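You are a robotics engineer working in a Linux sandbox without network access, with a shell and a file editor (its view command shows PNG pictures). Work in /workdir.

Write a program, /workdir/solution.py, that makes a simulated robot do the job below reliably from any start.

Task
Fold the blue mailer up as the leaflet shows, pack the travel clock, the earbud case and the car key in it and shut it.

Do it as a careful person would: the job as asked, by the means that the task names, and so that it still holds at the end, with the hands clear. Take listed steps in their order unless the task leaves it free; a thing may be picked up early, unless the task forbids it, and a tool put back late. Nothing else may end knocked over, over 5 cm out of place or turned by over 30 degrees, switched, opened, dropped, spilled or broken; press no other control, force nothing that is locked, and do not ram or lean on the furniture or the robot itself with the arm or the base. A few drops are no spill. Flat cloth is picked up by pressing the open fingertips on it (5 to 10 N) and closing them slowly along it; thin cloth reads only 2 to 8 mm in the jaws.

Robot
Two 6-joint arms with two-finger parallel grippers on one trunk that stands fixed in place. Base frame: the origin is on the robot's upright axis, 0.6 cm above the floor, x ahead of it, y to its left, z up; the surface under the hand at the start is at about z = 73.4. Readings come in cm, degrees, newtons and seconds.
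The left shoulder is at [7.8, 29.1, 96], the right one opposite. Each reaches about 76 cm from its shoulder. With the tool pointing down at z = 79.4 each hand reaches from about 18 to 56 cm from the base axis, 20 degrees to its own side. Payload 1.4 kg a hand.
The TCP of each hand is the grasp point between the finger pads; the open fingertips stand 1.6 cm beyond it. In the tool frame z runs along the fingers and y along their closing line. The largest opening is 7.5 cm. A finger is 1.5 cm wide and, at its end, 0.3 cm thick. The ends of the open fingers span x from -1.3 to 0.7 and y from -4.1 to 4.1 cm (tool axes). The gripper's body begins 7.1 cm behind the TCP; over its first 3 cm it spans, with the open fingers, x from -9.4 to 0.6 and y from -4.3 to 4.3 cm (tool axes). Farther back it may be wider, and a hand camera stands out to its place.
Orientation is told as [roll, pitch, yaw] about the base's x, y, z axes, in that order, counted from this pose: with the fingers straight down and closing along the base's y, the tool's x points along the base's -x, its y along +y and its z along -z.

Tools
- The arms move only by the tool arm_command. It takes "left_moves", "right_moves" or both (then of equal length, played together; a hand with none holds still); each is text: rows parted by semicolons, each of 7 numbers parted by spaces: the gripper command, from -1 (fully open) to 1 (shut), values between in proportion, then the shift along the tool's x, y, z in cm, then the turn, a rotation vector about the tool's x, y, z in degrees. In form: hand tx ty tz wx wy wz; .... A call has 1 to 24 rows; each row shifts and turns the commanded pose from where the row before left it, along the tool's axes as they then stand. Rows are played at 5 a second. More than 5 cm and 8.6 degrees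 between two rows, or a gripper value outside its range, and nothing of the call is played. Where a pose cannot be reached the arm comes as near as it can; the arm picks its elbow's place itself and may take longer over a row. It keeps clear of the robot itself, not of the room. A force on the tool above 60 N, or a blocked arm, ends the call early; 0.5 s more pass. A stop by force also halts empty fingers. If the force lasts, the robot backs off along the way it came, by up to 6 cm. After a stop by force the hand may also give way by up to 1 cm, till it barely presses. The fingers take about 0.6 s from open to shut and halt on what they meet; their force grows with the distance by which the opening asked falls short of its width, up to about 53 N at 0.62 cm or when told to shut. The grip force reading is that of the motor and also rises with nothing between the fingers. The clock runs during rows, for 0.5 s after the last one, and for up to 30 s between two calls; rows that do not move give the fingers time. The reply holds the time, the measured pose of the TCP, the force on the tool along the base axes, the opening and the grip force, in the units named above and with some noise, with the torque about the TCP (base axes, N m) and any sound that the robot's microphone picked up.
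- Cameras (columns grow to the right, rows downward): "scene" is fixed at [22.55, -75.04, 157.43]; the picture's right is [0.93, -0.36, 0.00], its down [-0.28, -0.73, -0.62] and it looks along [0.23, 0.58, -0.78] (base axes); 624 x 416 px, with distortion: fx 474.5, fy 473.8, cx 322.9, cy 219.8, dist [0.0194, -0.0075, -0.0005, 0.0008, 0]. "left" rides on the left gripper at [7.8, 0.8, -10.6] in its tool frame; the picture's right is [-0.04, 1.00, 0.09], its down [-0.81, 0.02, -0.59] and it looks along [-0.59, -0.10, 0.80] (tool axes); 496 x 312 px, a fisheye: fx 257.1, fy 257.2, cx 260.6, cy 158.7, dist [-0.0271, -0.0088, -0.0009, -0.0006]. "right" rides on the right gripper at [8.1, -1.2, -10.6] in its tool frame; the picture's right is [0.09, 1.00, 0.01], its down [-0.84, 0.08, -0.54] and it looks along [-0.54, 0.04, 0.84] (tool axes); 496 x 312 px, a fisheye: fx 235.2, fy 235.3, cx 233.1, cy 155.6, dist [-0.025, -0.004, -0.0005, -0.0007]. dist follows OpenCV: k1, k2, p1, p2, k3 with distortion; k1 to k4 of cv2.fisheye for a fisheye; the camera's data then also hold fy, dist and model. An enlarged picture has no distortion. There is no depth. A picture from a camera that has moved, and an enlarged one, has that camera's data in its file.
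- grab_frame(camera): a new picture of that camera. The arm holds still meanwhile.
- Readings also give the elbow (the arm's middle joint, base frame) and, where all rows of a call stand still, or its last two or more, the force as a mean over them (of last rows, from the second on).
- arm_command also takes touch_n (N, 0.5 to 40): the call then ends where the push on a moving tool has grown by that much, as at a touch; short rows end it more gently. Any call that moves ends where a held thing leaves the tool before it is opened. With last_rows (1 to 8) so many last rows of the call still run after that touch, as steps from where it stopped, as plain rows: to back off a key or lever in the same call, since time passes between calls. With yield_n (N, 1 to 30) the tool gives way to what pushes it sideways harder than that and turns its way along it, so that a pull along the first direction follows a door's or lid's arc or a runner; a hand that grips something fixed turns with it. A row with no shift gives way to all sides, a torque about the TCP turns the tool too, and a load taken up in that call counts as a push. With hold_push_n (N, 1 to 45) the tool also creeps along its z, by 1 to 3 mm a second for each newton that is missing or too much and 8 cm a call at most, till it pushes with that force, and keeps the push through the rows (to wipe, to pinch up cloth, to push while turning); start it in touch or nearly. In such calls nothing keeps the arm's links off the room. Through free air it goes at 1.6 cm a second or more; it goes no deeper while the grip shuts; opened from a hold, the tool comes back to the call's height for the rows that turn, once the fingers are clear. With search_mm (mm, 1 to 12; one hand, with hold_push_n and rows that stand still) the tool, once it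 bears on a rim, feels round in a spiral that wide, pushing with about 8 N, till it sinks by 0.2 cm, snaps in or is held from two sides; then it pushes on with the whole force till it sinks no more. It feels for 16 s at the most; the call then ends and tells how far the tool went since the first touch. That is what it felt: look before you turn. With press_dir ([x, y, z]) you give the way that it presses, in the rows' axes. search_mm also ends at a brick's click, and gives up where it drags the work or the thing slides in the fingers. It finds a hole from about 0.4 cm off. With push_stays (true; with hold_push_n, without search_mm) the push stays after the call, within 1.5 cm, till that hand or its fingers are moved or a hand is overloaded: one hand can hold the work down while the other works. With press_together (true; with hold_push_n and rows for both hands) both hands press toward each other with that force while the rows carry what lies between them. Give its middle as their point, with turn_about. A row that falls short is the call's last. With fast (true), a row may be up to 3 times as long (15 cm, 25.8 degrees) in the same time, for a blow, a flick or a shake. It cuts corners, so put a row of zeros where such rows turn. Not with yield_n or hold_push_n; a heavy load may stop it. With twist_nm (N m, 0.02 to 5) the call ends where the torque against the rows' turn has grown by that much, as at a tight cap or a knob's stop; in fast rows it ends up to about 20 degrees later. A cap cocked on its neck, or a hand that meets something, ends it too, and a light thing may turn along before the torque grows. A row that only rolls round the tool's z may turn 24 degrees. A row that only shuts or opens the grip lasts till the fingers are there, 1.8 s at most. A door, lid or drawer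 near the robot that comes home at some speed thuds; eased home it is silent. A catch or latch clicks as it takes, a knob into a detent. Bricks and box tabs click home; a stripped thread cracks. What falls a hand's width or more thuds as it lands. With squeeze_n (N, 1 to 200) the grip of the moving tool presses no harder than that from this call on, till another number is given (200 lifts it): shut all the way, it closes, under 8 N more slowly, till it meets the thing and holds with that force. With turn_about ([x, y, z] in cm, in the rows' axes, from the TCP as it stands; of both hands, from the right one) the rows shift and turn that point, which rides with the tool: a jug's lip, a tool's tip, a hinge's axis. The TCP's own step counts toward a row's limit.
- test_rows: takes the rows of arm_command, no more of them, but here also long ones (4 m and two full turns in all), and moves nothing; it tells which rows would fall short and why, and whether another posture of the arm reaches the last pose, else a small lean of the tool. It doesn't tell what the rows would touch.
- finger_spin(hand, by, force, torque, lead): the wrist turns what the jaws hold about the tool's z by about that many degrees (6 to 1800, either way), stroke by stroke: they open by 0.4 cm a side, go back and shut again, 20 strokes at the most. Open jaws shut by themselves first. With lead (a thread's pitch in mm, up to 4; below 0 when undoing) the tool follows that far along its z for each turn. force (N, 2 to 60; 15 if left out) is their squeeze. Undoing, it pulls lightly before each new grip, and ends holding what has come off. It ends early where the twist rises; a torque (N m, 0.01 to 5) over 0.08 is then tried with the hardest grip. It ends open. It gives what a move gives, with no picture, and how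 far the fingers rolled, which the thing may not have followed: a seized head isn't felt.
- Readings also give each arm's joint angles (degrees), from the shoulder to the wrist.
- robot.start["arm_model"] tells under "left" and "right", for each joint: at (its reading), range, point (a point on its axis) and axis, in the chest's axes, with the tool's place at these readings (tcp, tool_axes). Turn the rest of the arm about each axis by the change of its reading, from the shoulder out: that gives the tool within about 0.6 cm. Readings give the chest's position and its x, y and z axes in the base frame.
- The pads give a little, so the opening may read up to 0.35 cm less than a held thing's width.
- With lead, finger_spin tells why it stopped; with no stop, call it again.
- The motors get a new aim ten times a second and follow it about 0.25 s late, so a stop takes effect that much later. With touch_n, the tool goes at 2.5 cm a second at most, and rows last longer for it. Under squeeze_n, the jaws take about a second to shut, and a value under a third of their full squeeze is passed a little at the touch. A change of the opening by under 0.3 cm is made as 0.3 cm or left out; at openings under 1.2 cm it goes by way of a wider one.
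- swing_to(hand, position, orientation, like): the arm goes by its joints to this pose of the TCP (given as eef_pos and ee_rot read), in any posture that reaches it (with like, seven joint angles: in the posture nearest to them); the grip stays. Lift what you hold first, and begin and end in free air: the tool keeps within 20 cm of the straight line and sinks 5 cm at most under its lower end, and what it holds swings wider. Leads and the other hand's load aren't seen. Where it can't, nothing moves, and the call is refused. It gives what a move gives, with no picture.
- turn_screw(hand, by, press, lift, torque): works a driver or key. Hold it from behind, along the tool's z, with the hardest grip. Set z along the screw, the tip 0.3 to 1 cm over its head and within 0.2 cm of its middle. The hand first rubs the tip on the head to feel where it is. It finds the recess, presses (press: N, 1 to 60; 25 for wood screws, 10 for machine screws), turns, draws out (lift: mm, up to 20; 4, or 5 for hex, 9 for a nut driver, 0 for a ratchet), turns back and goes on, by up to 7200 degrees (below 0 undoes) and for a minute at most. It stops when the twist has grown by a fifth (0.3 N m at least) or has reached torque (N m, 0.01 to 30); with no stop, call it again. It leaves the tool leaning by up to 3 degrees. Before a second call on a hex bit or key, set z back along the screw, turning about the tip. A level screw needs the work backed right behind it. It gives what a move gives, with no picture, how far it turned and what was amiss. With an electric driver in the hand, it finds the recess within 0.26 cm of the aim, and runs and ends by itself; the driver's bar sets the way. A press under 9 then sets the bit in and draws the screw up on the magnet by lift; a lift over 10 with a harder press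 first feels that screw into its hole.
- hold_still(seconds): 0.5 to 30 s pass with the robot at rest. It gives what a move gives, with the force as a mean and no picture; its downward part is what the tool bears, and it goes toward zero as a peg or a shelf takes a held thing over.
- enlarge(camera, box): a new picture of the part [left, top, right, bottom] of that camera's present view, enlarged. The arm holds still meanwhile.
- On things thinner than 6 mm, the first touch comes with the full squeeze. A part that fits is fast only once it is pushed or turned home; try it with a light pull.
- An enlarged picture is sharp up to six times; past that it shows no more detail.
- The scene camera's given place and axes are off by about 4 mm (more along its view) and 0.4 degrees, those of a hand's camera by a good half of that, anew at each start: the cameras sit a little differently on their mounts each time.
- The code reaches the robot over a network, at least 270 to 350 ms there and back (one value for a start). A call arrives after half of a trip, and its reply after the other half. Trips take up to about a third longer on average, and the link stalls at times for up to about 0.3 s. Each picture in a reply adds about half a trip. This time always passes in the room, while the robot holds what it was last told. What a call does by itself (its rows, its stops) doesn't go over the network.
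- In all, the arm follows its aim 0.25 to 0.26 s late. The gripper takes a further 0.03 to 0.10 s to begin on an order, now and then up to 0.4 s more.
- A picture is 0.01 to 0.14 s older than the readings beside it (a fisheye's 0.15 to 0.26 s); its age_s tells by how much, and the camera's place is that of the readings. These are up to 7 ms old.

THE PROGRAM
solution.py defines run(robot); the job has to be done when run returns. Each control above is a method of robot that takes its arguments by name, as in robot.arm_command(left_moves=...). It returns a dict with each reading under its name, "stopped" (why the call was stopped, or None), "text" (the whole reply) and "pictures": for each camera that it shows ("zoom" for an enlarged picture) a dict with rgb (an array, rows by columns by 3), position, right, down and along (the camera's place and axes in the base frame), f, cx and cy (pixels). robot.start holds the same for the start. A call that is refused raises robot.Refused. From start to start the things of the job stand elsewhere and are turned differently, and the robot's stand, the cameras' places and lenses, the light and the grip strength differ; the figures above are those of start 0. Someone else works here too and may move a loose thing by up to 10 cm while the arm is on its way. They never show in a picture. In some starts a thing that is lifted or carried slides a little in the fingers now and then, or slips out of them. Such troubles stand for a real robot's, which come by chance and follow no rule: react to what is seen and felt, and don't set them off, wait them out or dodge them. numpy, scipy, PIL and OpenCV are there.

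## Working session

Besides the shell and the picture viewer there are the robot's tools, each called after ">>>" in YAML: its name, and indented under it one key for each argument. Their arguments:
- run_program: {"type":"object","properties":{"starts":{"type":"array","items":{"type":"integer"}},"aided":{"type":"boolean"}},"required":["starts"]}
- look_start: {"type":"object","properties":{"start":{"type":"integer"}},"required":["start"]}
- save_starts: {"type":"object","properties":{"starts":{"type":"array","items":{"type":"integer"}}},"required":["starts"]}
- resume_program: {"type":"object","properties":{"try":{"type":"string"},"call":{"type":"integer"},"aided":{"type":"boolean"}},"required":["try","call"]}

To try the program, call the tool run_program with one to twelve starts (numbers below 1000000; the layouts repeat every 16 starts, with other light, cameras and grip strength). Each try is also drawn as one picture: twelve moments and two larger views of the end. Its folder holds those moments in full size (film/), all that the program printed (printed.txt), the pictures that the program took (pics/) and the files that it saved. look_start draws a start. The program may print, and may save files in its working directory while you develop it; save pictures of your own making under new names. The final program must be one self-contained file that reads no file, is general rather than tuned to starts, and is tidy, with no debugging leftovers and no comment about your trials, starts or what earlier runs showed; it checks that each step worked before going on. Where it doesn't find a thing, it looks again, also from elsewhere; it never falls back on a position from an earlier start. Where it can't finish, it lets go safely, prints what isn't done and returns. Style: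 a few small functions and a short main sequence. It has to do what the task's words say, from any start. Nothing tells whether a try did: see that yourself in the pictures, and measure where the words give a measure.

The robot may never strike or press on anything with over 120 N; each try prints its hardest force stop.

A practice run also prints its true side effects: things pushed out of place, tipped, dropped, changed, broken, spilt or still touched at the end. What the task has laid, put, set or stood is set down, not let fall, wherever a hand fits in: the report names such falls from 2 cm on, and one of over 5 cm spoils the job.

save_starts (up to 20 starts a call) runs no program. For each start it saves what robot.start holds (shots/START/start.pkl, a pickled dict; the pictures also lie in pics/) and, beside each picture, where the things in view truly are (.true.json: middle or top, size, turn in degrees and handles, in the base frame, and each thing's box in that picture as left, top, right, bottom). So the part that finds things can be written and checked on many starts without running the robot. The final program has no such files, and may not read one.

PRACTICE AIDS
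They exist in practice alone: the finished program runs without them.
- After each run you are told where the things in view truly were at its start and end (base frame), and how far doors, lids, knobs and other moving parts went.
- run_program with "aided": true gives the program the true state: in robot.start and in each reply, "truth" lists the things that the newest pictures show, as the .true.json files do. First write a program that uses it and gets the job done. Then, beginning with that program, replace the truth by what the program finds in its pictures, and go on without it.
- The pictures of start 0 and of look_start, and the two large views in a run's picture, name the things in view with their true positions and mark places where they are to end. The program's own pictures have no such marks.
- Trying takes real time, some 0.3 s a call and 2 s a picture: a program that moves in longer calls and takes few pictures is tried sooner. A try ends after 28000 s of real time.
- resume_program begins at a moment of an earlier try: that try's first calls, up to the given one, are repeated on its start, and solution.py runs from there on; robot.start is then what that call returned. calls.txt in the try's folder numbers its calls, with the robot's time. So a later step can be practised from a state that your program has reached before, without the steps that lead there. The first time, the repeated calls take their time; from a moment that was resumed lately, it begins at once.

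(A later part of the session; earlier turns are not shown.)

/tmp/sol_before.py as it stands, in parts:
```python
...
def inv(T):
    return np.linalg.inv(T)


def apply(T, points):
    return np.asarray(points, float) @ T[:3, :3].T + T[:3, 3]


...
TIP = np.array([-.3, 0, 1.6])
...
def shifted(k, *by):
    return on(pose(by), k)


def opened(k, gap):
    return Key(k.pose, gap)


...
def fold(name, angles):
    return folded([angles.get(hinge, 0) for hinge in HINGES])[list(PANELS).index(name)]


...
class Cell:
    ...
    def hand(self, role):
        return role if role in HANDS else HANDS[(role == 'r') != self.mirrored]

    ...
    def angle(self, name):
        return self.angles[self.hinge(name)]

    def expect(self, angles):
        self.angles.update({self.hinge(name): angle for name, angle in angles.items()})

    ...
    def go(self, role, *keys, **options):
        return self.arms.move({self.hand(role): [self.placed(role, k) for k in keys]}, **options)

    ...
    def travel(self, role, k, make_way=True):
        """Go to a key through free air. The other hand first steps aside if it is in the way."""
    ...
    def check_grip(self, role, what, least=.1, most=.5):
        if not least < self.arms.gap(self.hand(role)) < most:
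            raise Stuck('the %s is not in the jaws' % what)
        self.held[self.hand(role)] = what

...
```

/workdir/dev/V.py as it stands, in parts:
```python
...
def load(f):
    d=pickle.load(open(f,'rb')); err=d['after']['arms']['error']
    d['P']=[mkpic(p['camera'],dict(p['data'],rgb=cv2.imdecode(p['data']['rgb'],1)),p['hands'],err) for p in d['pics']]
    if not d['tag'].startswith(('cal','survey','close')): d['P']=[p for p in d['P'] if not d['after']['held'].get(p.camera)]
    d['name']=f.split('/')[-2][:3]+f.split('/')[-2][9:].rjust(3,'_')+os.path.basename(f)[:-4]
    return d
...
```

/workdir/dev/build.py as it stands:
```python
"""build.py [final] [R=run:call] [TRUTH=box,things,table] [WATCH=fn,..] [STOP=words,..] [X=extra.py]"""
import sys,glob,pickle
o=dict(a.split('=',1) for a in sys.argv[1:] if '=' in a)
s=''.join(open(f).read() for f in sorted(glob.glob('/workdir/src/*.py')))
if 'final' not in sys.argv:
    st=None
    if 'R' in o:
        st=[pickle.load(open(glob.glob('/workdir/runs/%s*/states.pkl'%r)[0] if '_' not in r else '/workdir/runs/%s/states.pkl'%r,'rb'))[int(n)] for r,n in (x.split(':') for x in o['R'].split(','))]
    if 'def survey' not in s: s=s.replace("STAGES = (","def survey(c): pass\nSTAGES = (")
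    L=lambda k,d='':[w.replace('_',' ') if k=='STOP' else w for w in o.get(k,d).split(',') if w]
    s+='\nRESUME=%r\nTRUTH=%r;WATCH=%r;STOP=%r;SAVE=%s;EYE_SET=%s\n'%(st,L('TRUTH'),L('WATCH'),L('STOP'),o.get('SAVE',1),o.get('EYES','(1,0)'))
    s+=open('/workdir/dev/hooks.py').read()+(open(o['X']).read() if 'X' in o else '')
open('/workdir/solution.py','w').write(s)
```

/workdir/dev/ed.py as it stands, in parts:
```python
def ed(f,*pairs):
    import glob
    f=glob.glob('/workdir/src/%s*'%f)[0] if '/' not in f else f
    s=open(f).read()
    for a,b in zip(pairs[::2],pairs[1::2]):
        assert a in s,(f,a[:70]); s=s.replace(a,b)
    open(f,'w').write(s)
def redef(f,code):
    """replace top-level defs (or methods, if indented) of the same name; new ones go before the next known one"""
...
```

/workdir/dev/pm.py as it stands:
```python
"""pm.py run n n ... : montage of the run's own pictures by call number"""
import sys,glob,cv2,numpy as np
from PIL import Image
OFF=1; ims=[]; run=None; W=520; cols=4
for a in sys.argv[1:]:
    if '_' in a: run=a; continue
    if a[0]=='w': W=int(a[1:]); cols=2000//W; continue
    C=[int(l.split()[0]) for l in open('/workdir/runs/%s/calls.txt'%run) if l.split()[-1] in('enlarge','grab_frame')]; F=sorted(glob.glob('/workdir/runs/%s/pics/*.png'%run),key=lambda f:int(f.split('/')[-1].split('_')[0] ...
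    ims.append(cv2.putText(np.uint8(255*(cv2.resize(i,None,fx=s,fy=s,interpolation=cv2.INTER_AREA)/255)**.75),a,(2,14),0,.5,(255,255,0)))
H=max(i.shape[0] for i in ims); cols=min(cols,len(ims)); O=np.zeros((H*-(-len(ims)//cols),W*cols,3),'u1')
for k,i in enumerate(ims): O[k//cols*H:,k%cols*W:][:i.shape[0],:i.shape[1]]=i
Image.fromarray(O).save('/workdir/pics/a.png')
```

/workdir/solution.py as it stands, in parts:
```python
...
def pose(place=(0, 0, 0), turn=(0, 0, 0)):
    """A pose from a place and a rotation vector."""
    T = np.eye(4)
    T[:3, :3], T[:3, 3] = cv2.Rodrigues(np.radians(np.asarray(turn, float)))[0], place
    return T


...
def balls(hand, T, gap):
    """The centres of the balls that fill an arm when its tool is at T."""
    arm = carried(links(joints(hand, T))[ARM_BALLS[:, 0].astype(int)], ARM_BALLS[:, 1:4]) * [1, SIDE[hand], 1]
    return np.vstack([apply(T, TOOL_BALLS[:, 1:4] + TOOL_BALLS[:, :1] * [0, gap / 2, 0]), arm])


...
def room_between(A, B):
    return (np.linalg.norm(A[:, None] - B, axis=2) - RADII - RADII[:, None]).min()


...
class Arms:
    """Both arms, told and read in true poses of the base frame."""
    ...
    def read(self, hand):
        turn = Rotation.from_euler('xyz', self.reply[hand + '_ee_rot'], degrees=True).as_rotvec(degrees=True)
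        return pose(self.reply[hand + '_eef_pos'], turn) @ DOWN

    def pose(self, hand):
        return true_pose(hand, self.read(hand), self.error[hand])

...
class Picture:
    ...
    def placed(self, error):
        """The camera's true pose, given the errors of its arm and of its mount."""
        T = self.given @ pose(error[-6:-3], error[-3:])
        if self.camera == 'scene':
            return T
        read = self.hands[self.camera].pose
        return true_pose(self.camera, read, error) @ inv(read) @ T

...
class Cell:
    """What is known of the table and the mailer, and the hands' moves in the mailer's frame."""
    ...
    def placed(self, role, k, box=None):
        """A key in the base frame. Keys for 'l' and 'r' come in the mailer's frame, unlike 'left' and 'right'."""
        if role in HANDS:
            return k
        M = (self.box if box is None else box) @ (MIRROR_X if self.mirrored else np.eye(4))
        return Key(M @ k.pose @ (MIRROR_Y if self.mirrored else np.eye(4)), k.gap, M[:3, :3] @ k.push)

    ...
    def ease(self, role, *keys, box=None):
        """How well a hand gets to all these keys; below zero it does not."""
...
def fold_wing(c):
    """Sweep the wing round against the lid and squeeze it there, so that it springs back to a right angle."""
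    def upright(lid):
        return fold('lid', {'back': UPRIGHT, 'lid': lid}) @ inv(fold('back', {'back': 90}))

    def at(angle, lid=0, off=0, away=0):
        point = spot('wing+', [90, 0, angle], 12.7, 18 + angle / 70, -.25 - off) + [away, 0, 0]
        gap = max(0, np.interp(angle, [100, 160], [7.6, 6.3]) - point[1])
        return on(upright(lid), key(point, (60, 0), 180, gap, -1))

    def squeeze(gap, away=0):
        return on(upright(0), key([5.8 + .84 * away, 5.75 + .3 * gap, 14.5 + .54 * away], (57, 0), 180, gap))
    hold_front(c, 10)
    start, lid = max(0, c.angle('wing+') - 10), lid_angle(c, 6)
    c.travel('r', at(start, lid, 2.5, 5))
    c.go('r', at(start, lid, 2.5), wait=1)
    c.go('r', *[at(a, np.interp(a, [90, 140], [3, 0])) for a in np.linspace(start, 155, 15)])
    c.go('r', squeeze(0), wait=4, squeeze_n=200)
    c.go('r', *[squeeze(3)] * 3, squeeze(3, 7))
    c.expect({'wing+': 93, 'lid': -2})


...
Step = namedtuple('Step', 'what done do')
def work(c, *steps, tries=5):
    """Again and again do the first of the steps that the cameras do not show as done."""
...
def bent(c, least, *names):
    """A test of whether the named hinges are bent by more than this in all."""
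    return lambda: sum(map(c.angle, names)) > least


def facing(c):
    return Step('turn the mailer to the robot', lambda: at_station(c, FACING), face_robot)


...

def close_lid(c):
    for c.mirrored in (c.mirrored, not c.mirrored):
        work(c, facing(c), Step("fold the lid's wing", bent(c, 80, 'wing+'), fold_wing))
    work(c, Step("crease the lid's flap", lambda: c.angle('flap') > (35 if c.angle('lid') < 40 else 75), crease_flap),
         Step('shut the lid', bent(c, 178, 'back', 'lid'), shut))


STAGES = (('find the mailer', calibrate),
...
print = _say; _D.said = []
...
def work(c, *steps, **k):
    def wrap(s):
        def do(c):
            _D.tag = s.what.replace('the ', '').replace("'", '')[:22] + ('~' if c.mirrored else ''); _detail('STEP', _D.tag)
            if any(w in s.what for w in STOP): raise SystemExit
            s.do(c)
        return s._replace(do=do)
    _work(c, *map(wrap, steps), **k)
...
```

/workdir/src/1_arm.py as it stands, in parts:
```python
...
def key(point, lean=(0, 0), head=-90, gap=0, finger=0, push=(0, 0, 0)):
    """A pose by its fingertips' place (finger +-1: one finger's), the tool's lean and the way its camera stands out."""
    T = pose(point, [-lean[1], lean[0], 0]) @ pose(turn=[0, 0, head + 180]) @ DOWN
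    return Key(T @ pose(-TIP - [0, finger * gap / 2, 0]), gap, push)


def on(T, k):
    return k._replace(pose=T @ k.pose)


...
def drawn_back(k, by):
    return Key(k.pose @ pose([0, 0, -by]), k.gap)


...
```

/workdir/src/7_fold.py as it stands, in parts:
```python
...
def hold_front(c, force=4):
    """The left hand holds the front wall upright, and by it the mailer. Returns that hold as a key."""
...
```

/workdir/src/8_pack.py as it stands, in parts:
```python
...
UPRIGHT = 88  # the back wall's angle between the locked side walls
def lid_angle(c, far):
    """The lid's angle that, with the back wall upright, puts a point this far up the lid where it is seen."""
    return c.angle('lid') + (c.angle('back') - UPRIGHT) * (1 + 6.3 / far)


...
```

```bash
cd /workdir; for s in 73 82; do echo == $s; sed -n '/make room/,$p' runs/109_start$s/log.txt | cut -c1-150; sed -n '/STEP fold lids/,$p' runs/109_start$s/detail.txt | grep "fold_wing\|shut" | cut -c1-230; done
```

```text
== 73
make room by side wall   #644 (40.3 -0.4 -90)  case[4.  0.8 1.3] y88 t0  key[-0.2 -0.   1. ] y88 t0 lock[-4.9  0.9  1.1] y83 t0
make room by side wall~   #656 (40.3 0.1 -91)  case[4.6 0.8 1.3] y89 t0  key[0.6 0.1 1. ] y89 t0 lock[-3.8  1.2  1.1] y89 t0
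fold lids wing~   #667 (40.3 -0.0 -90) 
fold lids wing~   #686 (40.7 -0.3 -90) flap=-20 lid=-2 w-=95 ERR flap=-10(-20)
fold lids wing   #696 (40.6 -0.1 -91)  ERR flap=-10(-20)
fold lids wing   #707 (40.7 0.2 -92)  ERR [ 0.   0.3 -0.7]
fold lids wing   #726 (40.7 0.4 -91) B=91 lid=2 w+=19 ERR flap=-10(-20)
fold lids wing   #745 (40.7 0.4 -91)  ERR w-=104(95) ERR flap=-10(-20)
fold lids wing   #764 (40.7 0.4 -91) lid=-2 w+=94 ERR [-0.   0.3 -0.3] ERR w-=105(95) ERR flap=-10(-20)
crease lids flap   #778 (41.2 0.4 -89)  ERR w-=104(95)
shut lid   #788 (41.2 0.3 -88) flap=50 ERR w-=104(95)
   !! #809 stopped in row 1 (right hand): the held thing left the tool; the commanded pose is now the measured  []
   !! #811 stopped in row 1 (right hand): the held thing left the tool; the commanded pose is now the measured  []
shut lid   #830 (41.1 0.4 -89) flap=88 lid=91 ERR w-=104(95)
The mailer is folded, packed and shut.
#672 fold_wing r tip [12.8  9.9 11.5] lag [-0.   0.1  0.   0.4  0.3 -0.1] F [2.4, 0.5, -1.1] gap 0.0  | [-0.1  0.1  0.  -0.6] t0 B=90
#674 fold_wing r tip [ 5.7  6.  14. ] lag [ 0.3  0.6 -0.3  1.7  0.3  1.1] F [-0.8, 4.9, -0.4] gap 2.43  | [ 0.3  0.6  0.  -3.7] t0 flap=-20 lid=-1 w-=146
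#676 fold_wing r tip [ 6.2  6.1 14.3] lag [-0.2  0.4 -0.2  0.6 -1.4 -0.7] F [-2.5, 4.7, -1.6] gap 0.56  | [ 0.   0.2  0.2 -1.7] t1 B=90 flap=-20 lid=-2 w-=172
#678 fold_wing r tip [11.8  7.4 18.1] lag [ 0.1  0.2 -0.1  0.4  0.1  0.6] F [1.1, 0.2, -2.2] gap 2.95  | [ 0.   0.2  0.  -1.7] t0 B=89 flap=-20 lid=-2 w-=95
#712 fold_wing r tip [12.7  9.3 11.8] lag [ 0.1 -0.  -0.1 -0.4  0.2  0.1] F [1.1, -0.2, -0.1] gap 0.0  | [0.2 0.  0.  0.7] t0 B=89
#714 fold_wing r tip [ 5.4  6.4 14.3] lag [ 0.6 -0.2 -0.1 -1.  -1.3 -0.7] F [-0.6, -1.9, 0.5] gap 2.39  | [-0.   0.   0.   1.6] t0 lid=11 w+=20
#716 fold_wing r tip [ 5.7  6.4 14.5] lag [ 0.2  0.1 -0.   0.5  0.1  0. ] F [-0.4, -0.1, -0.1] gap 0.0  | [-0.   0.   0.   1.6] t0 lid=4 w+=19
#718 fold_wing r tip [11.7  7.5 18.1] lag [ 0.2 -0.  -0.1 -0.2  0.2 -0. ] F [-0.8, 0.2, -1.3] gap 3.01  | [-0.   0.   0.   1.5] t0 B=91 lid=2 w+=19
#731 fold_wing r tip [13.3  7.8 12.3] lag [ 0.1 -0.1  0.  -0.4 -0.  -0. ] F [2.0, -0.1, -0.9] gap 0.0  | [0.3 0.  0.  0.1] t0 
#733 fold_wing r tip [ 5.5  6.2 14.3] lag [ 0.5 -0.3  0.  -1.  -1.2 -0.8] F [-0.3, -1.9, 0.5] gap 2.38  | [ 0.2  0.   0.  -0. ] t0 lid=11 t+=82
#735 fold_wing r tip [ 5.9  6.4 14.7] lag [ 0.1 -0.1  0.2  0.4 -0.3 -0.1] F [-1.9, 0.2, 0.2] gap 0.0  | [ 0.2  0.   0.  -0. ] t0 t+=82
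#737 fold_wing r tip [11.8  7.5 18.2] lag [ 0.2 -0.1 -0.  -0.3 -0.  -0.3] F [-1.1, 0.3, -0.5] gap 3.01  | [ 0.2  0.   0.  -0.1] t0 
#750 fold_wing r tip [13.4  7.6 12.3] lag [ 0.1 -0.1 -0.1 -0.3 -0.1 -0.1] F [0.8, -0.8, -0.4] gap 0.0  | [0.3 0.  0.  0.4] t0 t+=82
#752 fold_wing r tip [ 5.4  5.8 14.4] lag [ 0.1 -0.2  0.  -0.1 -0.2 -0.3] F [-1.7, -0.5, 0.7] gap 2.45  | [0.2 0.  0.  0.3] t0 lid=-5 t+=82 w+=152
#754 fold_wing r tip [ 5.7  6.1 14.5] lag [-0.2  0.1 -0.   0.5 -0.5  0.5] F [0.6, -1.5, -2.1] gap 0.72  | [0.3 0.  0.  0.3] t0 lid=-1 t+=82 w+=172
#756 fold_wing r tip [11.7  7.5 18. ] lag [ 0.2 -0.  -0.2 -0.3  0.1 -0.1] F [0.2, 0.3, -0.8] gap 3.02  | [0.3 0.  0.  0.3] t0 B=89 lid=-2 w+=94
STEP shut lid
#791 shut l tip [0.4 6.8 2.6] lag [ 0.1 -0.1 -0.2 -0.1 -0.1  0. ] F [4.1, -0.3, -1.1] gap 0.0  | [ 0.  -0.2  0.  -0.5] t0 i-=96 t+=82 t-=83
#794 shut r tip [-0.2 -2.3 14.4] lag [ 0.2  0.2  0.5  0.8 -0.4  0.2] F [-2.2, -1.2, 0.5] gap 7.18  | [ 0.  -0.2  0.  -0.4] t0 flap=65 i-=96 lid=40 t+=82 t-=83
#817 shut r tip [ 0.3 -5.4  6.8] lag [ 1.3  1.   1.2  2.7 -3.3  0.4] F [-0.8, -1.6, 18.1] gap 6.64  | [-0.  -0.1  0.  -0.8] t0 flap=88 i-=96 lid=91 t+=82
#819 shut r tip [ 0.  -5.2 12.6] lag [ 0.1 -0.  -0.2 -0.2  0.2  0. ] F [-1.0, -0.8, -0.8] gap 6.68  | [-0.  -0.1  0.  -0.8] t0 flap=88 i-=96 lid=91 t+=82 t-=83
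#821 shut l tip [-7.8  9.2  4.8] lag [ 0.   0.1 -0.4  0.5  0.2 -0.1] F [-1.9, 0.7, 0.0] gap 0.0  | [-0.  -0.1  0.  -0.8] t0 flap=88 i-=96 lid=91 t+=82 t-=83
== 82
make room by side wall~   #649 (39.6 -0.5 -90)  case[5.3 0.2 1.1] y95 t0  key[0.6 0.5 1. ] y89 t0 lock[-3.7  0.6  1. ] y89 t0
make room by side wall   #661 (39.6 -0.8 -90)  case[4.1 0.2 1.1] y89 t0  key[0.3 0.4 1. ] y89 t0 lock[-4.1  0.5  1. ] y89 t0
fold lids wing   #672 (39.8 -0.7 -91) 
fold lids wing   #691 (39.7 -0.7 -91) flap=-10 lid=-2 w+=95
fold lids wing~   #701 (39.6 -0.9 -91) 
fold lids wing~   #712 (39.8 -1.0 -91) 
fold lids wing~   #731 (39.9 -1.2 -92) B=90 w-=93
crease lids flap~   #745 (40.2 -1.2 -94) i+=92
shut lid~   #755 (40.2 -1.2 -94) flap=50
shut lid~   #795 (40.1 -1.2 -94) flap=88 lid=91 ERR w+=104(95)
The mailer is folded, packed and shut.
#677 fold_wing r tip [12.7 10.  11.3] lag [-0.   0.  -0.1 -0.4  0.1 -0. ] F [1.2, -0.1, -1.1] gap 0.0  | [ 0.2 -0.1  0.   0.3] t0 B=89 fe-=90 t+=87
#679 fold_wing r tip [ 5.3  5.6 14.3] lag [-0.1 -0.1 -0.1 -0.3  0.1  0.2] F [0.3, -1.0, 0.2] gap 2.47  | [ 0.1 -0.1  0.   0.5] t0 flap=-10 fe-=90 lid=-6 t+=87 w+=151
#681 fold_wing r tip [ 5.8  6.  14.5] lag [-0.3  0.  -0.   0.1  0.1  0.5] F [-2.4, -0.6, -1.8] gap 0.67  | [ 0.2 -0.2  0.  -0.3] t0 flap=-10 fe-=90 lid=-3 t+=87 w+=172
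#683 fold_wing r tip [11.7  7.3 18. ] lag [ 0.  -0.  -0.2 -0.2  0.4 -0.2] F [-0.8, 0.5, -1.1] gap 2.97  | [ 0.2 -0.2  0.  -0.3] t0 B=89 flap=-10 fe-=90 lid=-2 t+=87 w+=95
#717 fold_wing r tip [12.8  9.2 11.8] lag [ 0.1  0.1 -0.2  0.5 -0.1 -0.1] F [1.9, 0.4, -1.1] gap 0.0  | [ 0.  -0.   0.   0.3] t0 B=89 i+=92 t+=87
#719 fold_wing r tip [ 5.3  5.7 14.4] lag [0.  0.2 0.  0.4 0.1 0.1] F [-3.1, 1.2, 0.5] gap 2.41  | [ 0.2  0.2  0.  -1. ] t0 i+=92 lid=-5 t+=87 w-=151
#721 fold_wing r tip [ 5.8  6.2 14.6] lag [-0.   0.   0.1  0.  -0.3 -0.2] F [-1.3, 0.1, -0.6] gap 0.7  | [ 0.1  0.2  0.  -0.9] t0 i+=92 t+=87 w-=172
#723 fold_wing r tip [11.8  7.3 18.1] lag [ 0.1  0.1 -0.1  0.4  0.4  0.2] F [0.2, -0.4, -0.4] gap 3.01  | [ 0.1  0.2  0.  -1. ] t0 B=90 i+=92 t+=87 w-=93
STEP shut lid~
#758 shut l tip [0.3 6.9 2.8] lag [ 0.2  0.  -0.  -0.2 -0.5  0.2] F [2.5, 0.7, 0.1] gap 0.0  | [-0.  -0.1  0.   0.2] t0 t+=87
#761 shut r tip [-0.3 -2.3 14.2] lag [ 0.3 -0.3  0.3 -1.  -0.2 -0.4] F [-2.0, 1.3, 1.5] gap 7.18  | [-0.  -0.1  0.   0.1] t0 flap=70 lid=39 t+=87
#782 shut r tip [ 0.1 -5.4  6.8] lag [ 1.5 -1.   1.1 -2.8 -3.6 -0.2] F [-0.1, 2.5, 18.1] gap 6.7  | [-0.1 -0.1  0.   0.1] t0 flap=88 fe-=90 lid=91
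#784 shut r tip [ 0.1 -5.3 12.5] lag [ 0.   0.1 -0.2  0.   0.1  0. ] F [0.0, 0.1, -0.9] gap 6.71  | [-0.1 -0.1  0.   0.1] t0 flap=88 lid=91 t+=87
#786 shut l tip [-7.7  9.1  4.9] lag [-0.1 -0.  -0.3 -0.4  0.2 -0.1] F [0.7, 1.2, -0.8] gap 0.0  | [-0.1 -0.1  0.   0.1] t0 flap=88 lid=91 t+=87
```

```bash
cd /workdir; cat runs/108_start82/printed.txt; grep "grab_frame\|enlarge" runs/108_start82/calls.txt | tail -40 | tr '\n' ';'; wc -l runs/108_start82/calls.txt
```

```text
To pack the car key: the car key is not in the jaws
To pack the car key: the car key has moved
The mailer is folded, packed and shut.
640 1296.3 s grab_frame;642 1298.7 s grab_frame;644 1301.3 s grab_frame;645 1301.9 s enlarge;655 1331.2 s grab_frame;657 1333.5 s grab_frame;659 1336.0 s grab_frame;660 1336.6 s enlarge;663 1342.3 s grab_frame;665 1344.9 s grab_frame;667 1347.6 s grab_frame;669 1350.2 s grab_frame;670 1350.7 s enlarge;676 1364.9 s grab_frame;678 1367.3 s grab_frame;680 1369.8 s grab_frame;681 1370.4 s enlarge;691 1398.5 s grab_frame;693 1400.8 s grab_frame;695 1403.3 s grab_frame;696 1403.9 s enlarge;705 1433.7 s grab_frame;707 1436.0 s grab_frame;709 1438.6 s grab_frame;710 1439.1 s enlarge;713 1445.1 s grab_frame;715 1447.6 s grab_frame;717 1450.3 s grab_frame;719 1452.8 s grab_frame;720 1453.5 s enlarge;754 1512.6 s grab_frame;756 1515.1 s grab_frame;758 1520.1 s grab_frame;760 1522.6 s grab_frame;761 1523.1 s enlarge;789 1570.8 s grab_frame;791 1573.3 s grab_frame;793 1578.3 s grab_frame;795 1580.9 s grab_frame;796 1581.4 s enlarge;796 runs/108_start82/calls.txt
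```

```bash
cd /workdir; python3 dev/pm.py w500 108_start82 713 715 717 720 754 756 758 761 789 791 793 796; sed -n '720,790p' runs/108_start82/calls.txt | awk '{printf "%s:%s ", $1, $2}'
```

```text
720:1453.5 721:1458.5 722:1460.6 723:1463.1 724:1465.7 725:1466.8 726:1468.7 727:1470.5 728:1472.5 729:1474.3 730:1475.9 731:1477.7 732:1479.2 733:1481.0 734:1482.5 735:1484.4 736:1485.6 737:1486.7 738:1487.8 739:1488.9 740:1490.1 741:1491.2 742:1492.5 743:1493.6 744:1495.2 745:1496.8 746:1498.7 747:1500.3 748:1502.1 749:1504.1 750:1506.6 751:1507.9 752:1509.6 753:1512.2 754:1512.6 755:1514.7 756:1515.1 757:1519.7 758:1520.1 759:1522.2 760:1522.6 761:1523.1 762:1529.4 763:1531.3 764:1534.1 765:1536.6 766:1537.7 767:1539.0 768:1540.6 769:1541.9 770:1543.0 771:1544.1 772:1545.3 773:1546.4 774:1547.5 775:1548.6 776:1550.5 777:1552.4 778:1553.7 779:1555.0 780:1556.6 781:1558.2 782:1559.7 783:1561.3 784:1563.1 785:1564.6 786:1566.3 787:1568.0 788:1570.3 789:1570.8 790:1572.9 
```

View /workdir/pics/a.png

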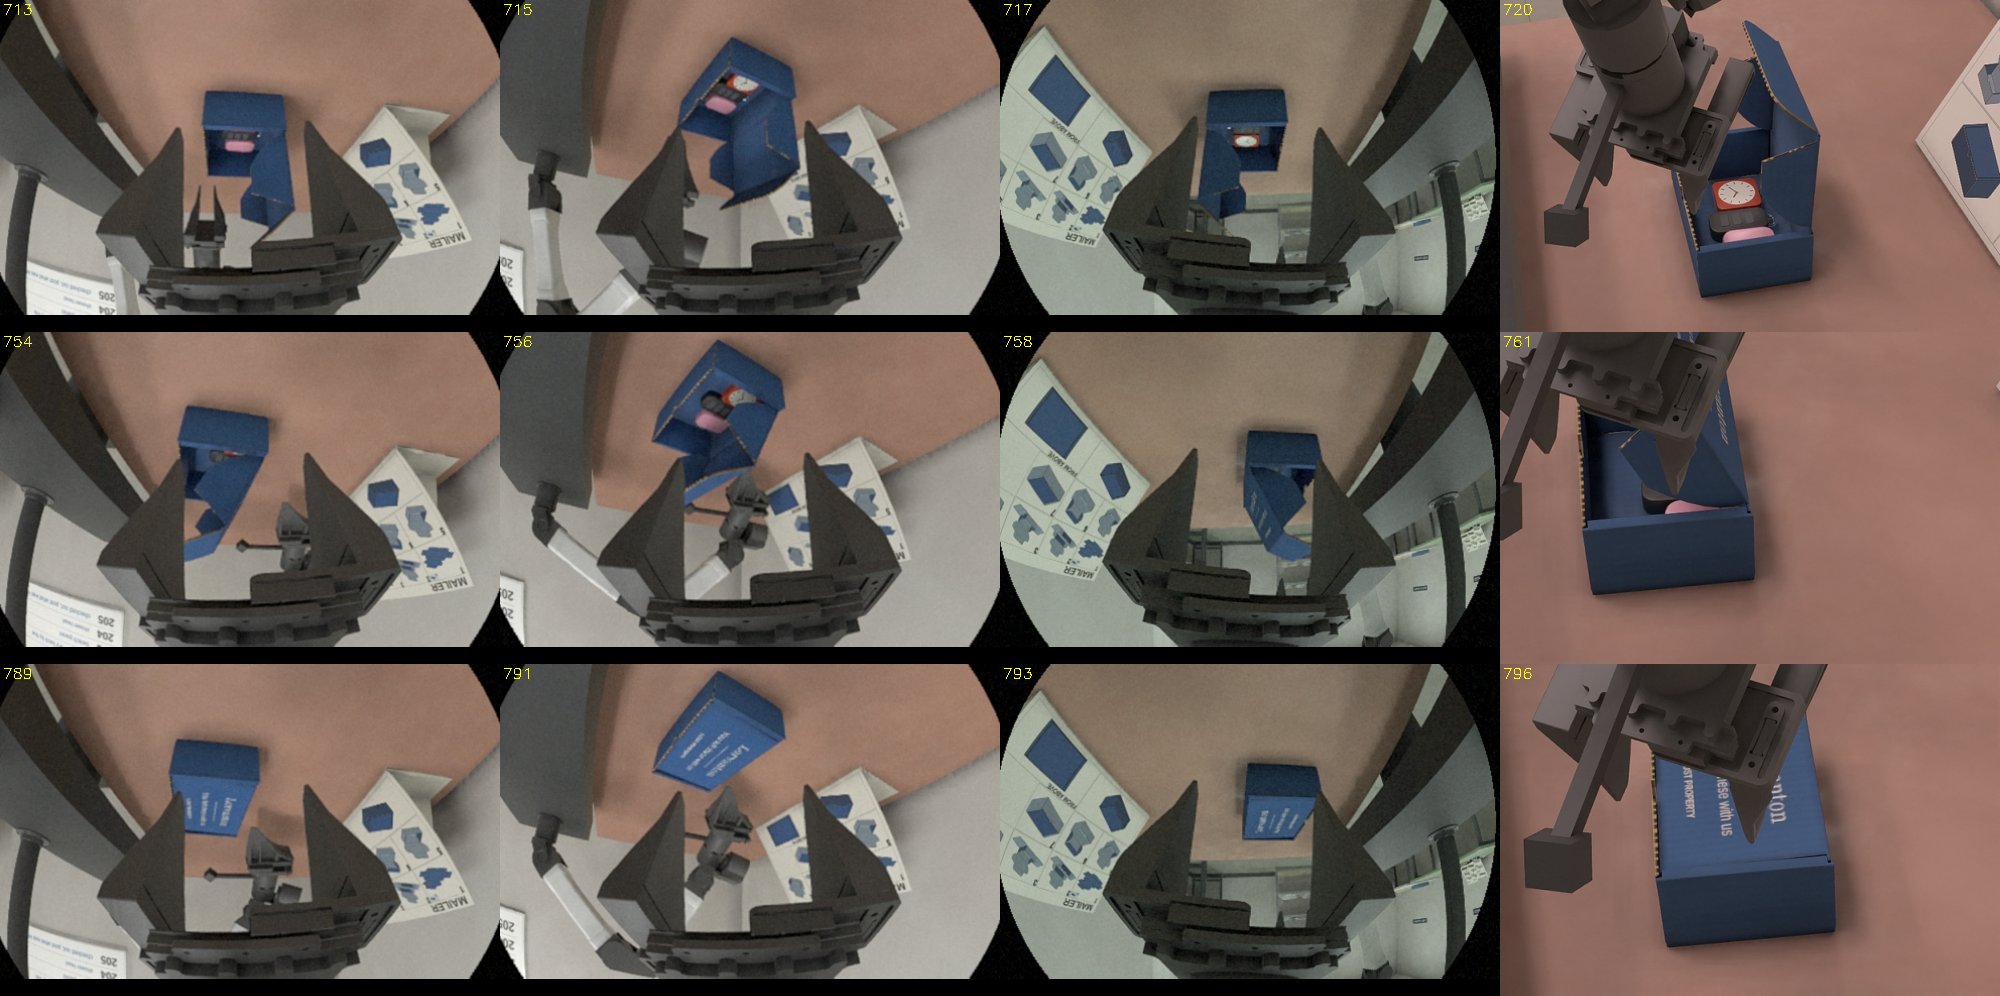

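```bash
cd /workdir/dev; cat ed.py; python3 - <<'E'
from ed import *
redef('crease_flap', '''def bend_on_lid(c, name, place, *path):
    """Take a panel of the lid between the jaws and lead it through these pairs of its own angle and the lid's."""
    def at(angle, lid, gap=0, away=0):
        T = fold(name, {'back': UPRIGHT, 'lid': lid, name: angle}) @ inv(fold('back', {'back': 90}))
        return on(T, key([place[0] + away, 5.9, place[1]], (60, 0), 180, gap))
    hold_front(c, 10)
    start = c.angle(name), lid_angle(c, place[1] - 6.6)
    c.travel('r', at(*start, 4, 6))
    c.go('r', at(*start, 4), at(*start), wait=3, squeeze_n=200)
    c.check_grip('r', name.strip('+'))
    c.go('r', *[at(*angles) for angles in path], *[at(*path[-1], 3)] * 3, at(*path[-1], 3, 7))
    c.held[c.hand('r')] = None


def free_wing(c):
    """Lean the lid back by the wing and turn the wing in, over the end of the side wall on which it can catch."""
    bend_on_lid(c, 'wing+', (12.2, 13.2), *np.linspace((10, -30), (80, -20), 10), *np.linspace((70, -18), (45, -8), 4))
    c.count['sweeps', c.mirrored] = 0
    c.expect({'wing+': 40, 'lid': -8})


def crease_flap(c):
    """Bend the lid's flap forward, so far that it springs back to half a right angle."""
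    bend_on_lid(c, 'flap', (5.3, 20.6), *[(112 * s, -5 - 25 * s * s) for s in np.linspace(0, 1, 12)], (112, -30),
                *[(112 - 55 * s, 21 * s * s - 30) for s in np.linspace(0, 1, 6)])
    c.expect({'flap': 52, 'lid': -9})
''')
E
git -C /workdir status 2>/dev/null | head -2; sed -n '/^class Arms/,$p' ../src/1_arm.py; grep -n "FRONT_HOLD =\|FACING =" ../src/*.py
```

```text
def ed(f,*pairs):
    import glob
    f=glob.glob('/workdir/src/%s*'%f)[0] if '/' not in f else f
    s=open(f).read()
    for a,b in zip(pairs[::2],pairs[1::2]):
        assert a in s,(f,a[:70]); s=s.replace(a,b)
    open(f,'w').write(s)
def redef(f,code):
    """replace top-level defs (or methods, if indented) of the same name; new ones go before the next known one"""
    import glob,re
    f=glob.glob('/workdir/src/%s*'%f)[0] if '/' not in f else f
    s=open(f).read(); code=code.strip('\n'); ind=re.match(' *',code).group(); gap='\n\n' if ind else '\n\n\n'; pend=''
    for part in re.split(r'\n+(?=%s(?:def|class) )'%ind,code):
        name=re.match(r' *((?:def|class) \w+)',part).group(1)
        m=re.search(r'^%s%s[(:].*\n(?:(?:%s .*)?\n)*'%(ind,name,ind),s,re.M)
        if not m: pend+=part+gap; continue
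        tail=m.group()[len(m.group().rstrip('\n')):]; s=s[:m.start()]+pend+part+tail+s[m.end():]; pend=''
    open(f,'w').write(s+pend)
def undef(f,*names):
    import glob,re
    f=glob.glob('/workdir/src/%s*'%f)[0]; s=open(f).read()
    for n in names:
        s,k=re.subn(r'^(?:def|class) %s[(:].*\n(?:(?: .*)?\n)*'%n,'',s,flags=re.M); assert k==1,n
    open(f,'w').write(s)
class Arms:
    """Both arms, told and read in true poses of the base frame."""

    def __init__(self, robot):
        self.robot, self.reply, self.heard = robot, robot.start, ''
        self.aim = {h: Key(self.read(h), min(7.5, self.gap(h))) for h in HANDS}
        self.error = {'left': np.zeros(24), 'right': np.zeros(24), 'scene': np.zeros(6)}
        self.relax()

    def relax(self):
        """Add nothing to the commands for a load."""
        self.trim = {h: np.zeros(6) for h in HANDS}

    def read(self, hand):
        turn = Rotation.from_euler('xyz', self.reply[hand + '_ee_rot'], degrees=True).as_rotvec(degrees=True)
        return pose(self.reply[hand + '_eef_pos'], turn) @ DOWN

    def pose(self, hand):
        return true_pose(hand, self.read(hand), self.error[hand])

    def gap(self, hand):
        return max(0., self.reply[hand + '_finger_gap'])

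    def command(self, hand, k):
        T = k.pose
        for _ in range(3):
            T = T @ inv(true_pose(hand, T, self.error[hand])) @ k.pose
        return eased(hand, changed(pressing(hand, T, k.push), self.trim[hand]))

    def plan(self, hand, keys, step, turn):
        rows = [self.aim[hand]]
        for k in keys:
            way = between(hand, rows[-1].pose, self.command(hand, k), step, turn)
            rows += map(Key, [eased(hand, T) for T in way], np.linspace(rows[-1].gap, k.gap, len(way) + 1)[1:])
        if min(margin(hand, row.pose) for row in rows[1:]) < 0:
            raise Stuck('a pose is out of reach')
        return rows[1:]

    def move(self, paths, step=3, turn=8, wait=0, **options):
        """Lead each hand through its list of keys. Returns whether a touch that was asked for ended the move."""
        plans = {h: self.plan(h, keys, step, turn) for h, keys in paths.items()}
        todo = [{h: rows[min(i, len(rows) - 1)] for h, rows in plans.items()}
                for i in range(max(map(len, plans.values())) + wait)]
        while todo:
            todo = self.play(todo, options)
            stopped = self.reply['stopped'] or ''
            if 'as was asked' in stopped:
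                return True
            if 'out of reach' in self.reply['text'] or stopped and 'left the tool' not in stopped:
                raise Stuck(stopped or 'the arm fell short')
        return False

    def sync(self, hand):
        """In free air the tool rests at its commanded pose; bring the record of that pose in line with it."""
        off = change(self.aim[hand].pose, self.read(hand))
        share = 1 if (np.abs(off) > np.repeat([.5, 1.3], 3)).any() else .2
        self.aim[hand] = Key(changed(self.aim[hand].pose, share * off), self.aim[hand].gap)

    def play(self, todo, options):
        """Send as many rows as one call takes, and return those that are still to be played."""
        rows = [self.aim]
        for row in todo:
            last = rows[-1]
            count = int(max((distance(last[h].pose, k.pose) / [4.9, 8.5]).max() for h, k in row.items())) + 1
            rows += [{h: Key(changed(last[h].pose, change(last[h].pose, k.pose) * (i + 1) / count), k.gap)
                      for h, k in row.items()} for i in range(count)]
        done = min(24, len(rows) - 1)
        moves = {h + '_moves': '; '.join(row_text(a[h], b[h]) for a, b in zip(rows[:done], rows[1:])) for h in todo[0]}
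        try:
            self.reply = self.robot.arm_command(**moves, **options)
        except self.robot.Refused as why:
            raise Stuck('the robot refused a move (%s)' % why) from None
        self.heard += self.reply.get('heard') or ''
        if not self.reply['stopped'] and 'out of reach' not in self.reply['text']:
            self.aim = {**self.aim, **rows[done]}
            return rows[done + 1:]
        told = self.reply['text'].partition('stopped in row ')[2].split()
        if told and told[0].isdigit():
            done = min(done, int(told[0]))
        rest = [{**self.aim, **row} if self.reply['stopped'] else row for row in rows[done:]]  # a stop halts both arms
        self.aim = {**self.aim, **{h: Key(self.read(h), k.gap) for h, k in rest[0].items()}}
        return rest


def row_text(a, b):
    return ' '.join('%.4f' % v for v in (np.clip(1 - b.gap / 3.75, -1, 1), *numbers(inv(a.pose) @ b.pose)))


../src/7_fold.py:4:LAID, SIDEWAYS, HALF_TURNED, FACING = (39, -1, 1), (38.5, -1, 7), (43, -1, -45), (39.5, 0, -90)
../src/7_fold.py:159:FRONT_HANDLE, FRONT_HOLD = ((-2, -5.9, 0), -90, 180, 12), ((-4.8, -5.9, 0), -90, 180, 35)Traceback (most recent call last):
  File "<stdin>", line 2, in <module>
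  File "/workdir/dev/ed.py", line 11, in redef
    f=glob.glob('/workdir/src/%s*'%f)[0] if '/' not in f else f
      ~~~~~~~~~~~~~~~~~~~~~~~~~~~~~~~^^^
IndexError: list index out of range
```

```bash
cd /workdir/dev; python3 - <<'E'
from ed import *
redef('8', '''def bend_on_lid(c, name, place, most, rest, lateness):
    """Take a panel of the lid between the jaws, bend it while the lid is leant back, and let go where it rests."""
    def at(angle, lid, gap=0, away=0):
        T = fold(name, {'back': UPRIGHT, 'lid': lid, name: angle}) @ inv(fold('back', {'back': 90}))
        return on(T, key([place[0] + away, 5.9, place[1]], (60, 0), 180, gap))
    hold_front(c, 10)
    start, lid = c.angle(name), lid_angle(c, place[1] - 6.6)
    c.travel('r', at(start, lid, 4, 6))
    c.go('r', at(start, lid, 4), at(start, lid), wait=3, squeeze_n=200)
    c.check_grip('r', name.strip('+'))
    c.go('r', *[at(start + (most - start) * s, lid - (30 + lid) * s ** lateness) for s in np.linspace(0, 1, 12)],
         wait=1)
    c.go('r', *[at(most + (rest - most) * s, 21 * s * s - 30) for s in np.linspace(0, 1, 6)],
         *[at(rest, -9, 3)] * 3, at(rest, -9, 3, 7))
    c.held[c.hand('r')] = None
    c.expect({name: rest - 5, 'lid': -9})


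def free_wing(c):
    """Lead the wing over the end of the side wall, on which its lower edge can catch."""
    bend_on_lid(c, 'wing+', (11.8, 13), most=75, rest=42, lateness=.2)
    c.count['sweep', c.mirrored] = 0


def crease_flap(c):
    bend_on_lid(c, 'flap', (5.3, 20.6), most=112, rest=57, lateness=2)
''')
ed('8', "    c.expect({'wing+': 93, 'lid': -2})\n", "    c.count['sweep', c.mirrored] += 1\n    c.expect({'wing+': 93, 'lid': -2})\n")
redef('9', '''def close_lid(c):
    free = Step("free the lid's wing", lambda: c.angle('wing+') > 50 or not c.count['sweep', c.mirrored], free_wing)
    for c.mirrored in (c.mirrored, not c.mirrored):
        work(c, facing(c), free, Step("fold the lid's wing", bent(c, 80, 'wing+'), fold_wing))
    work(c, Step("crease the lid's flap", lambda: c.angle('flap') > (35 if c.angle('lid') < 40 else 75), crease_flap),
         Step('shut the lid', bent(c, 178, 'back', 'lid'), shut))
''')
E
python3 build.py final && cat > /tmp/t.py <<'E'
import sys,pickle,zlib; sys.path.insert(0,'/workdir')
from solution import *
import solution as S
np.set_printoptions(suppress=True,precision=1,linewidth=200)
import glob
for run,n in (('109_start73',707),('109_start73',667),('109_start82',672),('109_start82',712)):
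    d,e=pickle.loads(zlib.decompress(pickle.load(open('/workdir/runs/%s/states.pkl'%run,'rb'))[n]))
    c=Cell.__new__(Cell); a=d.pop('arms'); c.__dict__.update(d); c.arms=Arms.__new__(Arms); c.arms.error=a['error']; c.arms.reply=a['reply']
    def at(angle, lid, gap=0, away=0,name='wing+',place=(11.8,13)):
        T = fold(name, {'back': UPRIGHT, 'lid': lid, name: angle}) @ inv(fold('back', {'back': 90}))
        return on(T, key([place[0] + away, 5.9, place[1]], (60, 0), 180, gap))
    K=[at(20,3,4,6),at(0,-20,4,6),at(0,-20)]+[at(a,-30) for a in (10,20,40,60,75,90)]+[at(42,-9),at(42,-9,3,7)]
    o=c.hand('l'); h=c.hand('r')
    print(run,c.ahead,np.array([c.ease('r',k) for k in K]),np.array([room_between(balls(h,c.placed('r',k).pose,k.gap),balls(o,c.arms.pose(o),0)) for k in K]))
E
python3 /tmp/t.py
```

```text
109_start73 0.0 [ -1.7   1.2   4.3  -0.7  -5.4 -12.7 -14.9 -11.1  -7.1 -13.  -11. ] [18.4 21.7 17.6 17.9 17.4 15.9 13.1  9.7  6.  14.3 16.7]
109_start73 0.0 [ -0.6  -0.1   3.5   0.2  -4.5 -11.9 -15.6 -11.8  -7.8 -12.3 -10. ] [18.4 21.7 17.6 17.9 17.4 15.9 13.2  9.8  6.  14.4 16.8]
109_start82 0.0 [ -0.5  -0.3   3.3   0.1  -4.7 -12.2 -15.2 -11.3  -7.3 -12.6 -10.2] [18.7 21.9 17.8 18.1 17.6 16.1 13.4 10.   6.3 14.6 17. ]
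109_start82 0.0 [ -0.3  -0.6   3.    0.6  -4.1 -11.5 -16.  -12.2  -8.3 -11.9  -9.7] [18.6 21.8 17.7 18.  17.5 16.  13.3  9.9  6.1 14.5 16.9]
```

```bash
cd /workdir; cp solution_final_v2.py solution.py; cat src/*.py > /tmp/solwork.py; cat > /tmp/t.py <<'E'
import sys,pickle,zlib; sys.path.insert(0,'/tmp')
from solwork import *
np.set_printoptions(suppress=True,precision=1,linewidth=200)
for run,n in (('109_start73',707),):
    d,e=pickle.loads(zlib.decompress(pickle.load(open('/workdir/runs/%s/states.pkl'%run,'rb'))[n]))
    c=Cell.__new__(Cell); a=d.pop('arms'); c.__dict__.update(d); c.arms=Arms.__new__(Arms); c.arms.error=a['error']; c.arms.reply=a['reply']
    for head in (180,0):
      for lean in (0,10,20,30,40,50,60):
       for back in (-30,-20):
        def at(angle, lid, gap=0, away=0,name='wing+',place=(11.8,13.5)):
            T = fold(name, {'back': UPRIGHT, 'lid': lid, name: angle}) @ inv(fold('back', {'back': 90}))
            return drawn_back(on(T, key([place[0], 5.9, place[1]], (lean, 0), head, gap)),away)
        K=[at(20,3,4,5),at(20,3),at(0,-20)]+[at(a,back) for a in (10,20,40)]+[at(60,-15),at(75,-10),at(90,-5),at(42,-9),at(42,-9,3,5)]
        o=c.hand('l'); h=c.hand('r')
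        print(head,lean,back,np.array([c.ease('r',k) for k in K]),round(min([room_between(balls(h,c.placed('r',k).pose,k.gap),balls(o,c.arms.pose(o),0)) for k in K]),1))
E
python3 /tmp/t.py; sed -n '/^def margin/,/^def [a-z]*(/p;/^def eased/,/^def [a-z_]*(/p' src/1_arm.py
```

```text
180 0 -30 [ -5.4  -5.4  -8.3 -12.1 -11.8 -11.5 -15.5 -12.7  -7.9 -10.8 -10.7] 8.3
180 0 -20 [ -5.4  -5.4  -8.3  -8.   -7.7  -9.4 -15.5 -12.7  -7.9 -10.8 -10.7] 8.3
180 10 -30 [ -4.4  -4.7  -6.7  -9.9  -9.   -8.7 -15.8 -12.2  -7.2 -10.7 -10.4] 8.0
180 10 -20 [ -4.4  -4.7  -6.7  -4.1  -3.5  -9.4 -15.8 -12.2  -7.2 -10.7 -10.4] 8.0
180 20 -30 [ -3.5  -4.1  -3.4  -7.7  -5.1  -9.  -16.1 -11.8  -6.7 -10.6 -10.2] 7.3
180 20 -20 [ -3.5  -4.1  -3.4  -0.3  -3.3  -9.5 -16.1 -11.8  -6.7 -10.6 -10.2] 7.3
180 30 -30 [ -2.8  -3.8  -0.6  -3.2  -2.9  -9.4 -16.5 -11.5  -6.4 -10.8 -10.2] 6.6
180 30 -20 [ -2.8  -3.8  -0.6   0.   -3.2  -9.8 -16.5 -11.5  -6.4 -10.8 -10.2] 6.6
180 40 -30 [ -2.4  -3.8   1.3   0.3  -3.2 -10.1 -16.9 -11.3  -6.4 -11.2 -10.4] 5.7
180 40 -20 [ -2.4  -3.8   1.3   0.1  -3.5 -10.4 -16.9 -11.3  -6.4 -11.2 -10.4] 5.7
180 50 -30 [ -2.3  -4.2   3.    0.1  -4.  -11.2 -15.6 -11.3  -6.7 -11.9 -10.9] 5.3
180 50 -20 [ -2.3  -4.2   3.   -0.1  -4.1 -11.3 -15.6 -11.3  -6.7 -11.9 -10.9] 5.3
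180 60 -30 [ -2.9  -5.4   4.3  -0.7  -5.4 -12.7 -15.1 -11.5  -7.5 -13.  -11.8] 5.0
180 60 -20 [ -2.9  -5.4   4.3  -0.8  -5.5 -12.6 -15.1 -11.5  -7.5 -13.  -11.8] 5.0
0 0 -30 [  0.4   3.4  -9.6 -14.7 -14.8 -15.   -7.7  -5.6  -1.7  -5.2  -7.8] 7.2
0 0 -20 [ 0.4  3.4 -9.6 -9.6 -9.7 -9.9 -7.7 -5.6 -1.7 -5.2 -7.8] 7.2
0 10 -30 [  4.3   6.7  -8.1 -12.4 -12.  -11.3  -3.8   1.2   3.5   1.6  -2.7] 8.5
0 10 -20 [ 4.3  6.7 -8.1 -7.5 -7.  -6.2 -3.8  1.2  3.5  1.6 -2.7] 8.5
0 20 -30 [  7.4   9.   -6.7 -10.   -8.9  -7.3   3.8   6.    7.3   6.2   3.7] 8.7
0 20 -20 [ 7.4  9.  -6.7 -5.4 -4.2 -0.5  3.8  6.   7.3  6.2  3.7] 8.7
0 30 -30 [ 9.   9.  -5.2 -7.5 -5.6 -3.2  8.5  9.   9.   9.   8.1] 8.3
0 30 -20 [ 9.   9.  -5.2 -1.2  1.8  5.1  8.5  9.   9.   9.   8.1] 8.3
0 40 -30 [ 9.   9.  -2.1 -5.1 -0.5  4.7  9.   9.   9.   9.   9. ] 8.2
0 40 -20 [ 9.   9.  -2.1  2.6  5.7  9.   9.   9.   9.   9.   9. ] 8.2
0 50 -30 [9.  9.  0.7 0.1 4.8 9.  9.  9.  9.  9.  9. ] 7.5
0 50 -20 [9.  9.  0.7 5.8 9.  9.  9.  9.  9.  9.  9. ] 7.5
0 60 -30 [8.2 9.  2.8 4.5 7.6 9.  9.  9.  8.5 9.  9. ] 6.8
0 60 -20 [8.2 9.  2.8 6.4 8.  9.  9.  9.  8.5 9.  9. ] 6.8
def margin(hand, T, offsets=0):
    """How many degrees the joints stay within their limits."""
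    q = joints(hand, T) - offsets
    return min((q - LOWEST).min(), (HIGHEST - q).min())


def eased(hand, T, need=3):
def eased(hand, T, need=3):
    """T, tilted about the fingertip as far as the joints' limits ask for."""
    for _ in range(16):
        now, tip = margin(hand, T), apply(T, TIP)
        if now >= need:
            break
        slope = np.array([margin(hand, about(tip, turn) @ T) - now for turn in np.eye(3) * .2]) / .2
        T = about(tip, unit(slope) * min(1.5, (need + .2 - now) / (np.linalg.norm(slope) + 1e-6))) @ T
    return T


def balls(hand, T, gap):
```

```bash
cd /workdir/dev; python3 - <<'E'
from ed import *
redef('8', '''def bend_on_lid(c, name, hold, most, rest, lateness):
    """Take a panel of the lid between the jaws, bend it while the lid is leant back, and let go where it rests."""
    def at(angle, lid, gap=0, away=0):
        T = fold(name, {'back': UPRIGHT, 'lid': lid, name: angle}) @ inv(fold('back', {'back': 90}))
        return on(T, shifted(opened(hold, gap), away, 0, 0))
    hold_front(c, 10)
    start, lid, shares = c.angle(name), lid_angle(c, apply(hold.pose, TIP)[2] - 6.6), np.linspace(0, 1, 12)
    c.travel('r', at(start, lid, 4, 6))
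    c.go('r', at(start, lid, 4), at(start, lid), wait=3, squeeze_n=200)
    c.check_grip('r', name.strip('+'))
    c.go('r', *[at(start + (most - start) * s, lid - (30 + lid) * s ** lateness) for s in shares], wait=1)
    c.go('r', *[at(most + (rest - most) * s, 21 * s * s - 30) for s in np.linspace(0, 1, 6)],
         *[at(rest, -9, 3)] * 3, at(rest, -9, 3, 7))
    c.held[c.hand('r')] = None
    c.expect({name: rest - 5, 'lid': -9})


def free_wing(c):
    """Lead the wing over the end of the side wall, on which its lower edge can catch."""
    c.count['sweep', c.mirrored] = 0
    bend_on_lid(c, 'wing+', key([11.8, 5.9, 13], (60, 0), 0), most=100, rest=50, lateness=.2)


def crease_flap(c):
    bend_on_lid(c, 'flap', key([5.3, 5.9, 20.6], (60, 0), 180), most=112, rest=57, lateness=2)
''')
E
cat ../src/*.py > /tmp/solwork.py; cat > /tmp/t.py <<'E'
import sys,pickle,zlib; sys.path.insert(0,'/tmp')
from solwork import *
np.set_printoptions(suppress=True,precision=1,linewidth=200)
for run,n in (('109_start73',707),('109_start73',667)):
  for ahead in (0,3):
    d,e=pickle.loads(zlib.decompress(pickle.load(open('/workdir/runs/%s/states.pkl'%run,'rb'))[n]))
    c=Cell.__new__(Cell); a=d.pop('arms'); c.__dict__.update(d); c.arms=Arms.__new__(Arms); c.arms.error=a['error']; c.arms.reply=a['reply']
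    c.box[0,3]+=ahead
    hold=key([11.8, 5.9, 13], (60, 0), 0)
    def at(angle, lid, gap=0, away=0,name='wing+'):
        T = fold(name, {'back': UPRIGHT, 'lid': lid, name: angle}) @ inv(fold('back', {'back': 90}))
        return on(T, shifted(opened(hold, gap), away, 0, 0))
    K=[at(20,3,4,6),at(20,3),at(0,-20)]+[at(a,-28) for a in (10,20,40,60,75,90,100)]+[at(70,-22),at(50,-9),at(50,-9,3,7)]
    o=c.hand('l'); h=c.hand('r')
    print(np.array([c.ease('r',k) for k in K]),np.array([room_between(balls(h,c.placed('r',k).pose,k.gap),balls(o,pose([ahead,0,0])@c.arms.pose(o),0)) for k in K]))
E
python3 /tmp/t.py
```

```text
[7.7 9.  3.2 5.9 7.7 9.  9.  9.  9.  9.  9.  9.  7.1] [18.3 14.8 17.6 17.8 17.2 15.9 14.  11.4  8.7  6.5 11.7 13.2 15. ]
[7.7 9.  0.4 3.6 7.7 9.  9.  9.  9.  9.  9.  9.  8.7] [18.3 14.8 17.6 17.8 17.2 15.9 14.  11.5  8.8  6.5 11.7 13.2 15. ]
[7.7 9.  1.7 4.6 7.9 9.  9.  9.  9.  9.  9.  9.  7.4] [18.4 14.8 17.6 17.7 17.2 15.9 14.  11.3  8.6  6.5 11.7 13.2 15.1]
[ 7.7  9.  -1.8  2.   7.8  9.   9.   9.   9.   9.   9.   9.   9. ] [18.4 14.8 17.6 17.7 17.2 15.9 14.  11.4  8.7  6.5 11.7 13.2 15.1]
```

```bash
cd /workdir/dev; python3 build.py R=109_start73:707 WATCH=fold_wing,bend_on_lid SAVE=0 && python3 -c "import ast;ast.parse(open('/workdir/solution.py').read());print('ok')"
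```

```text
ok
```

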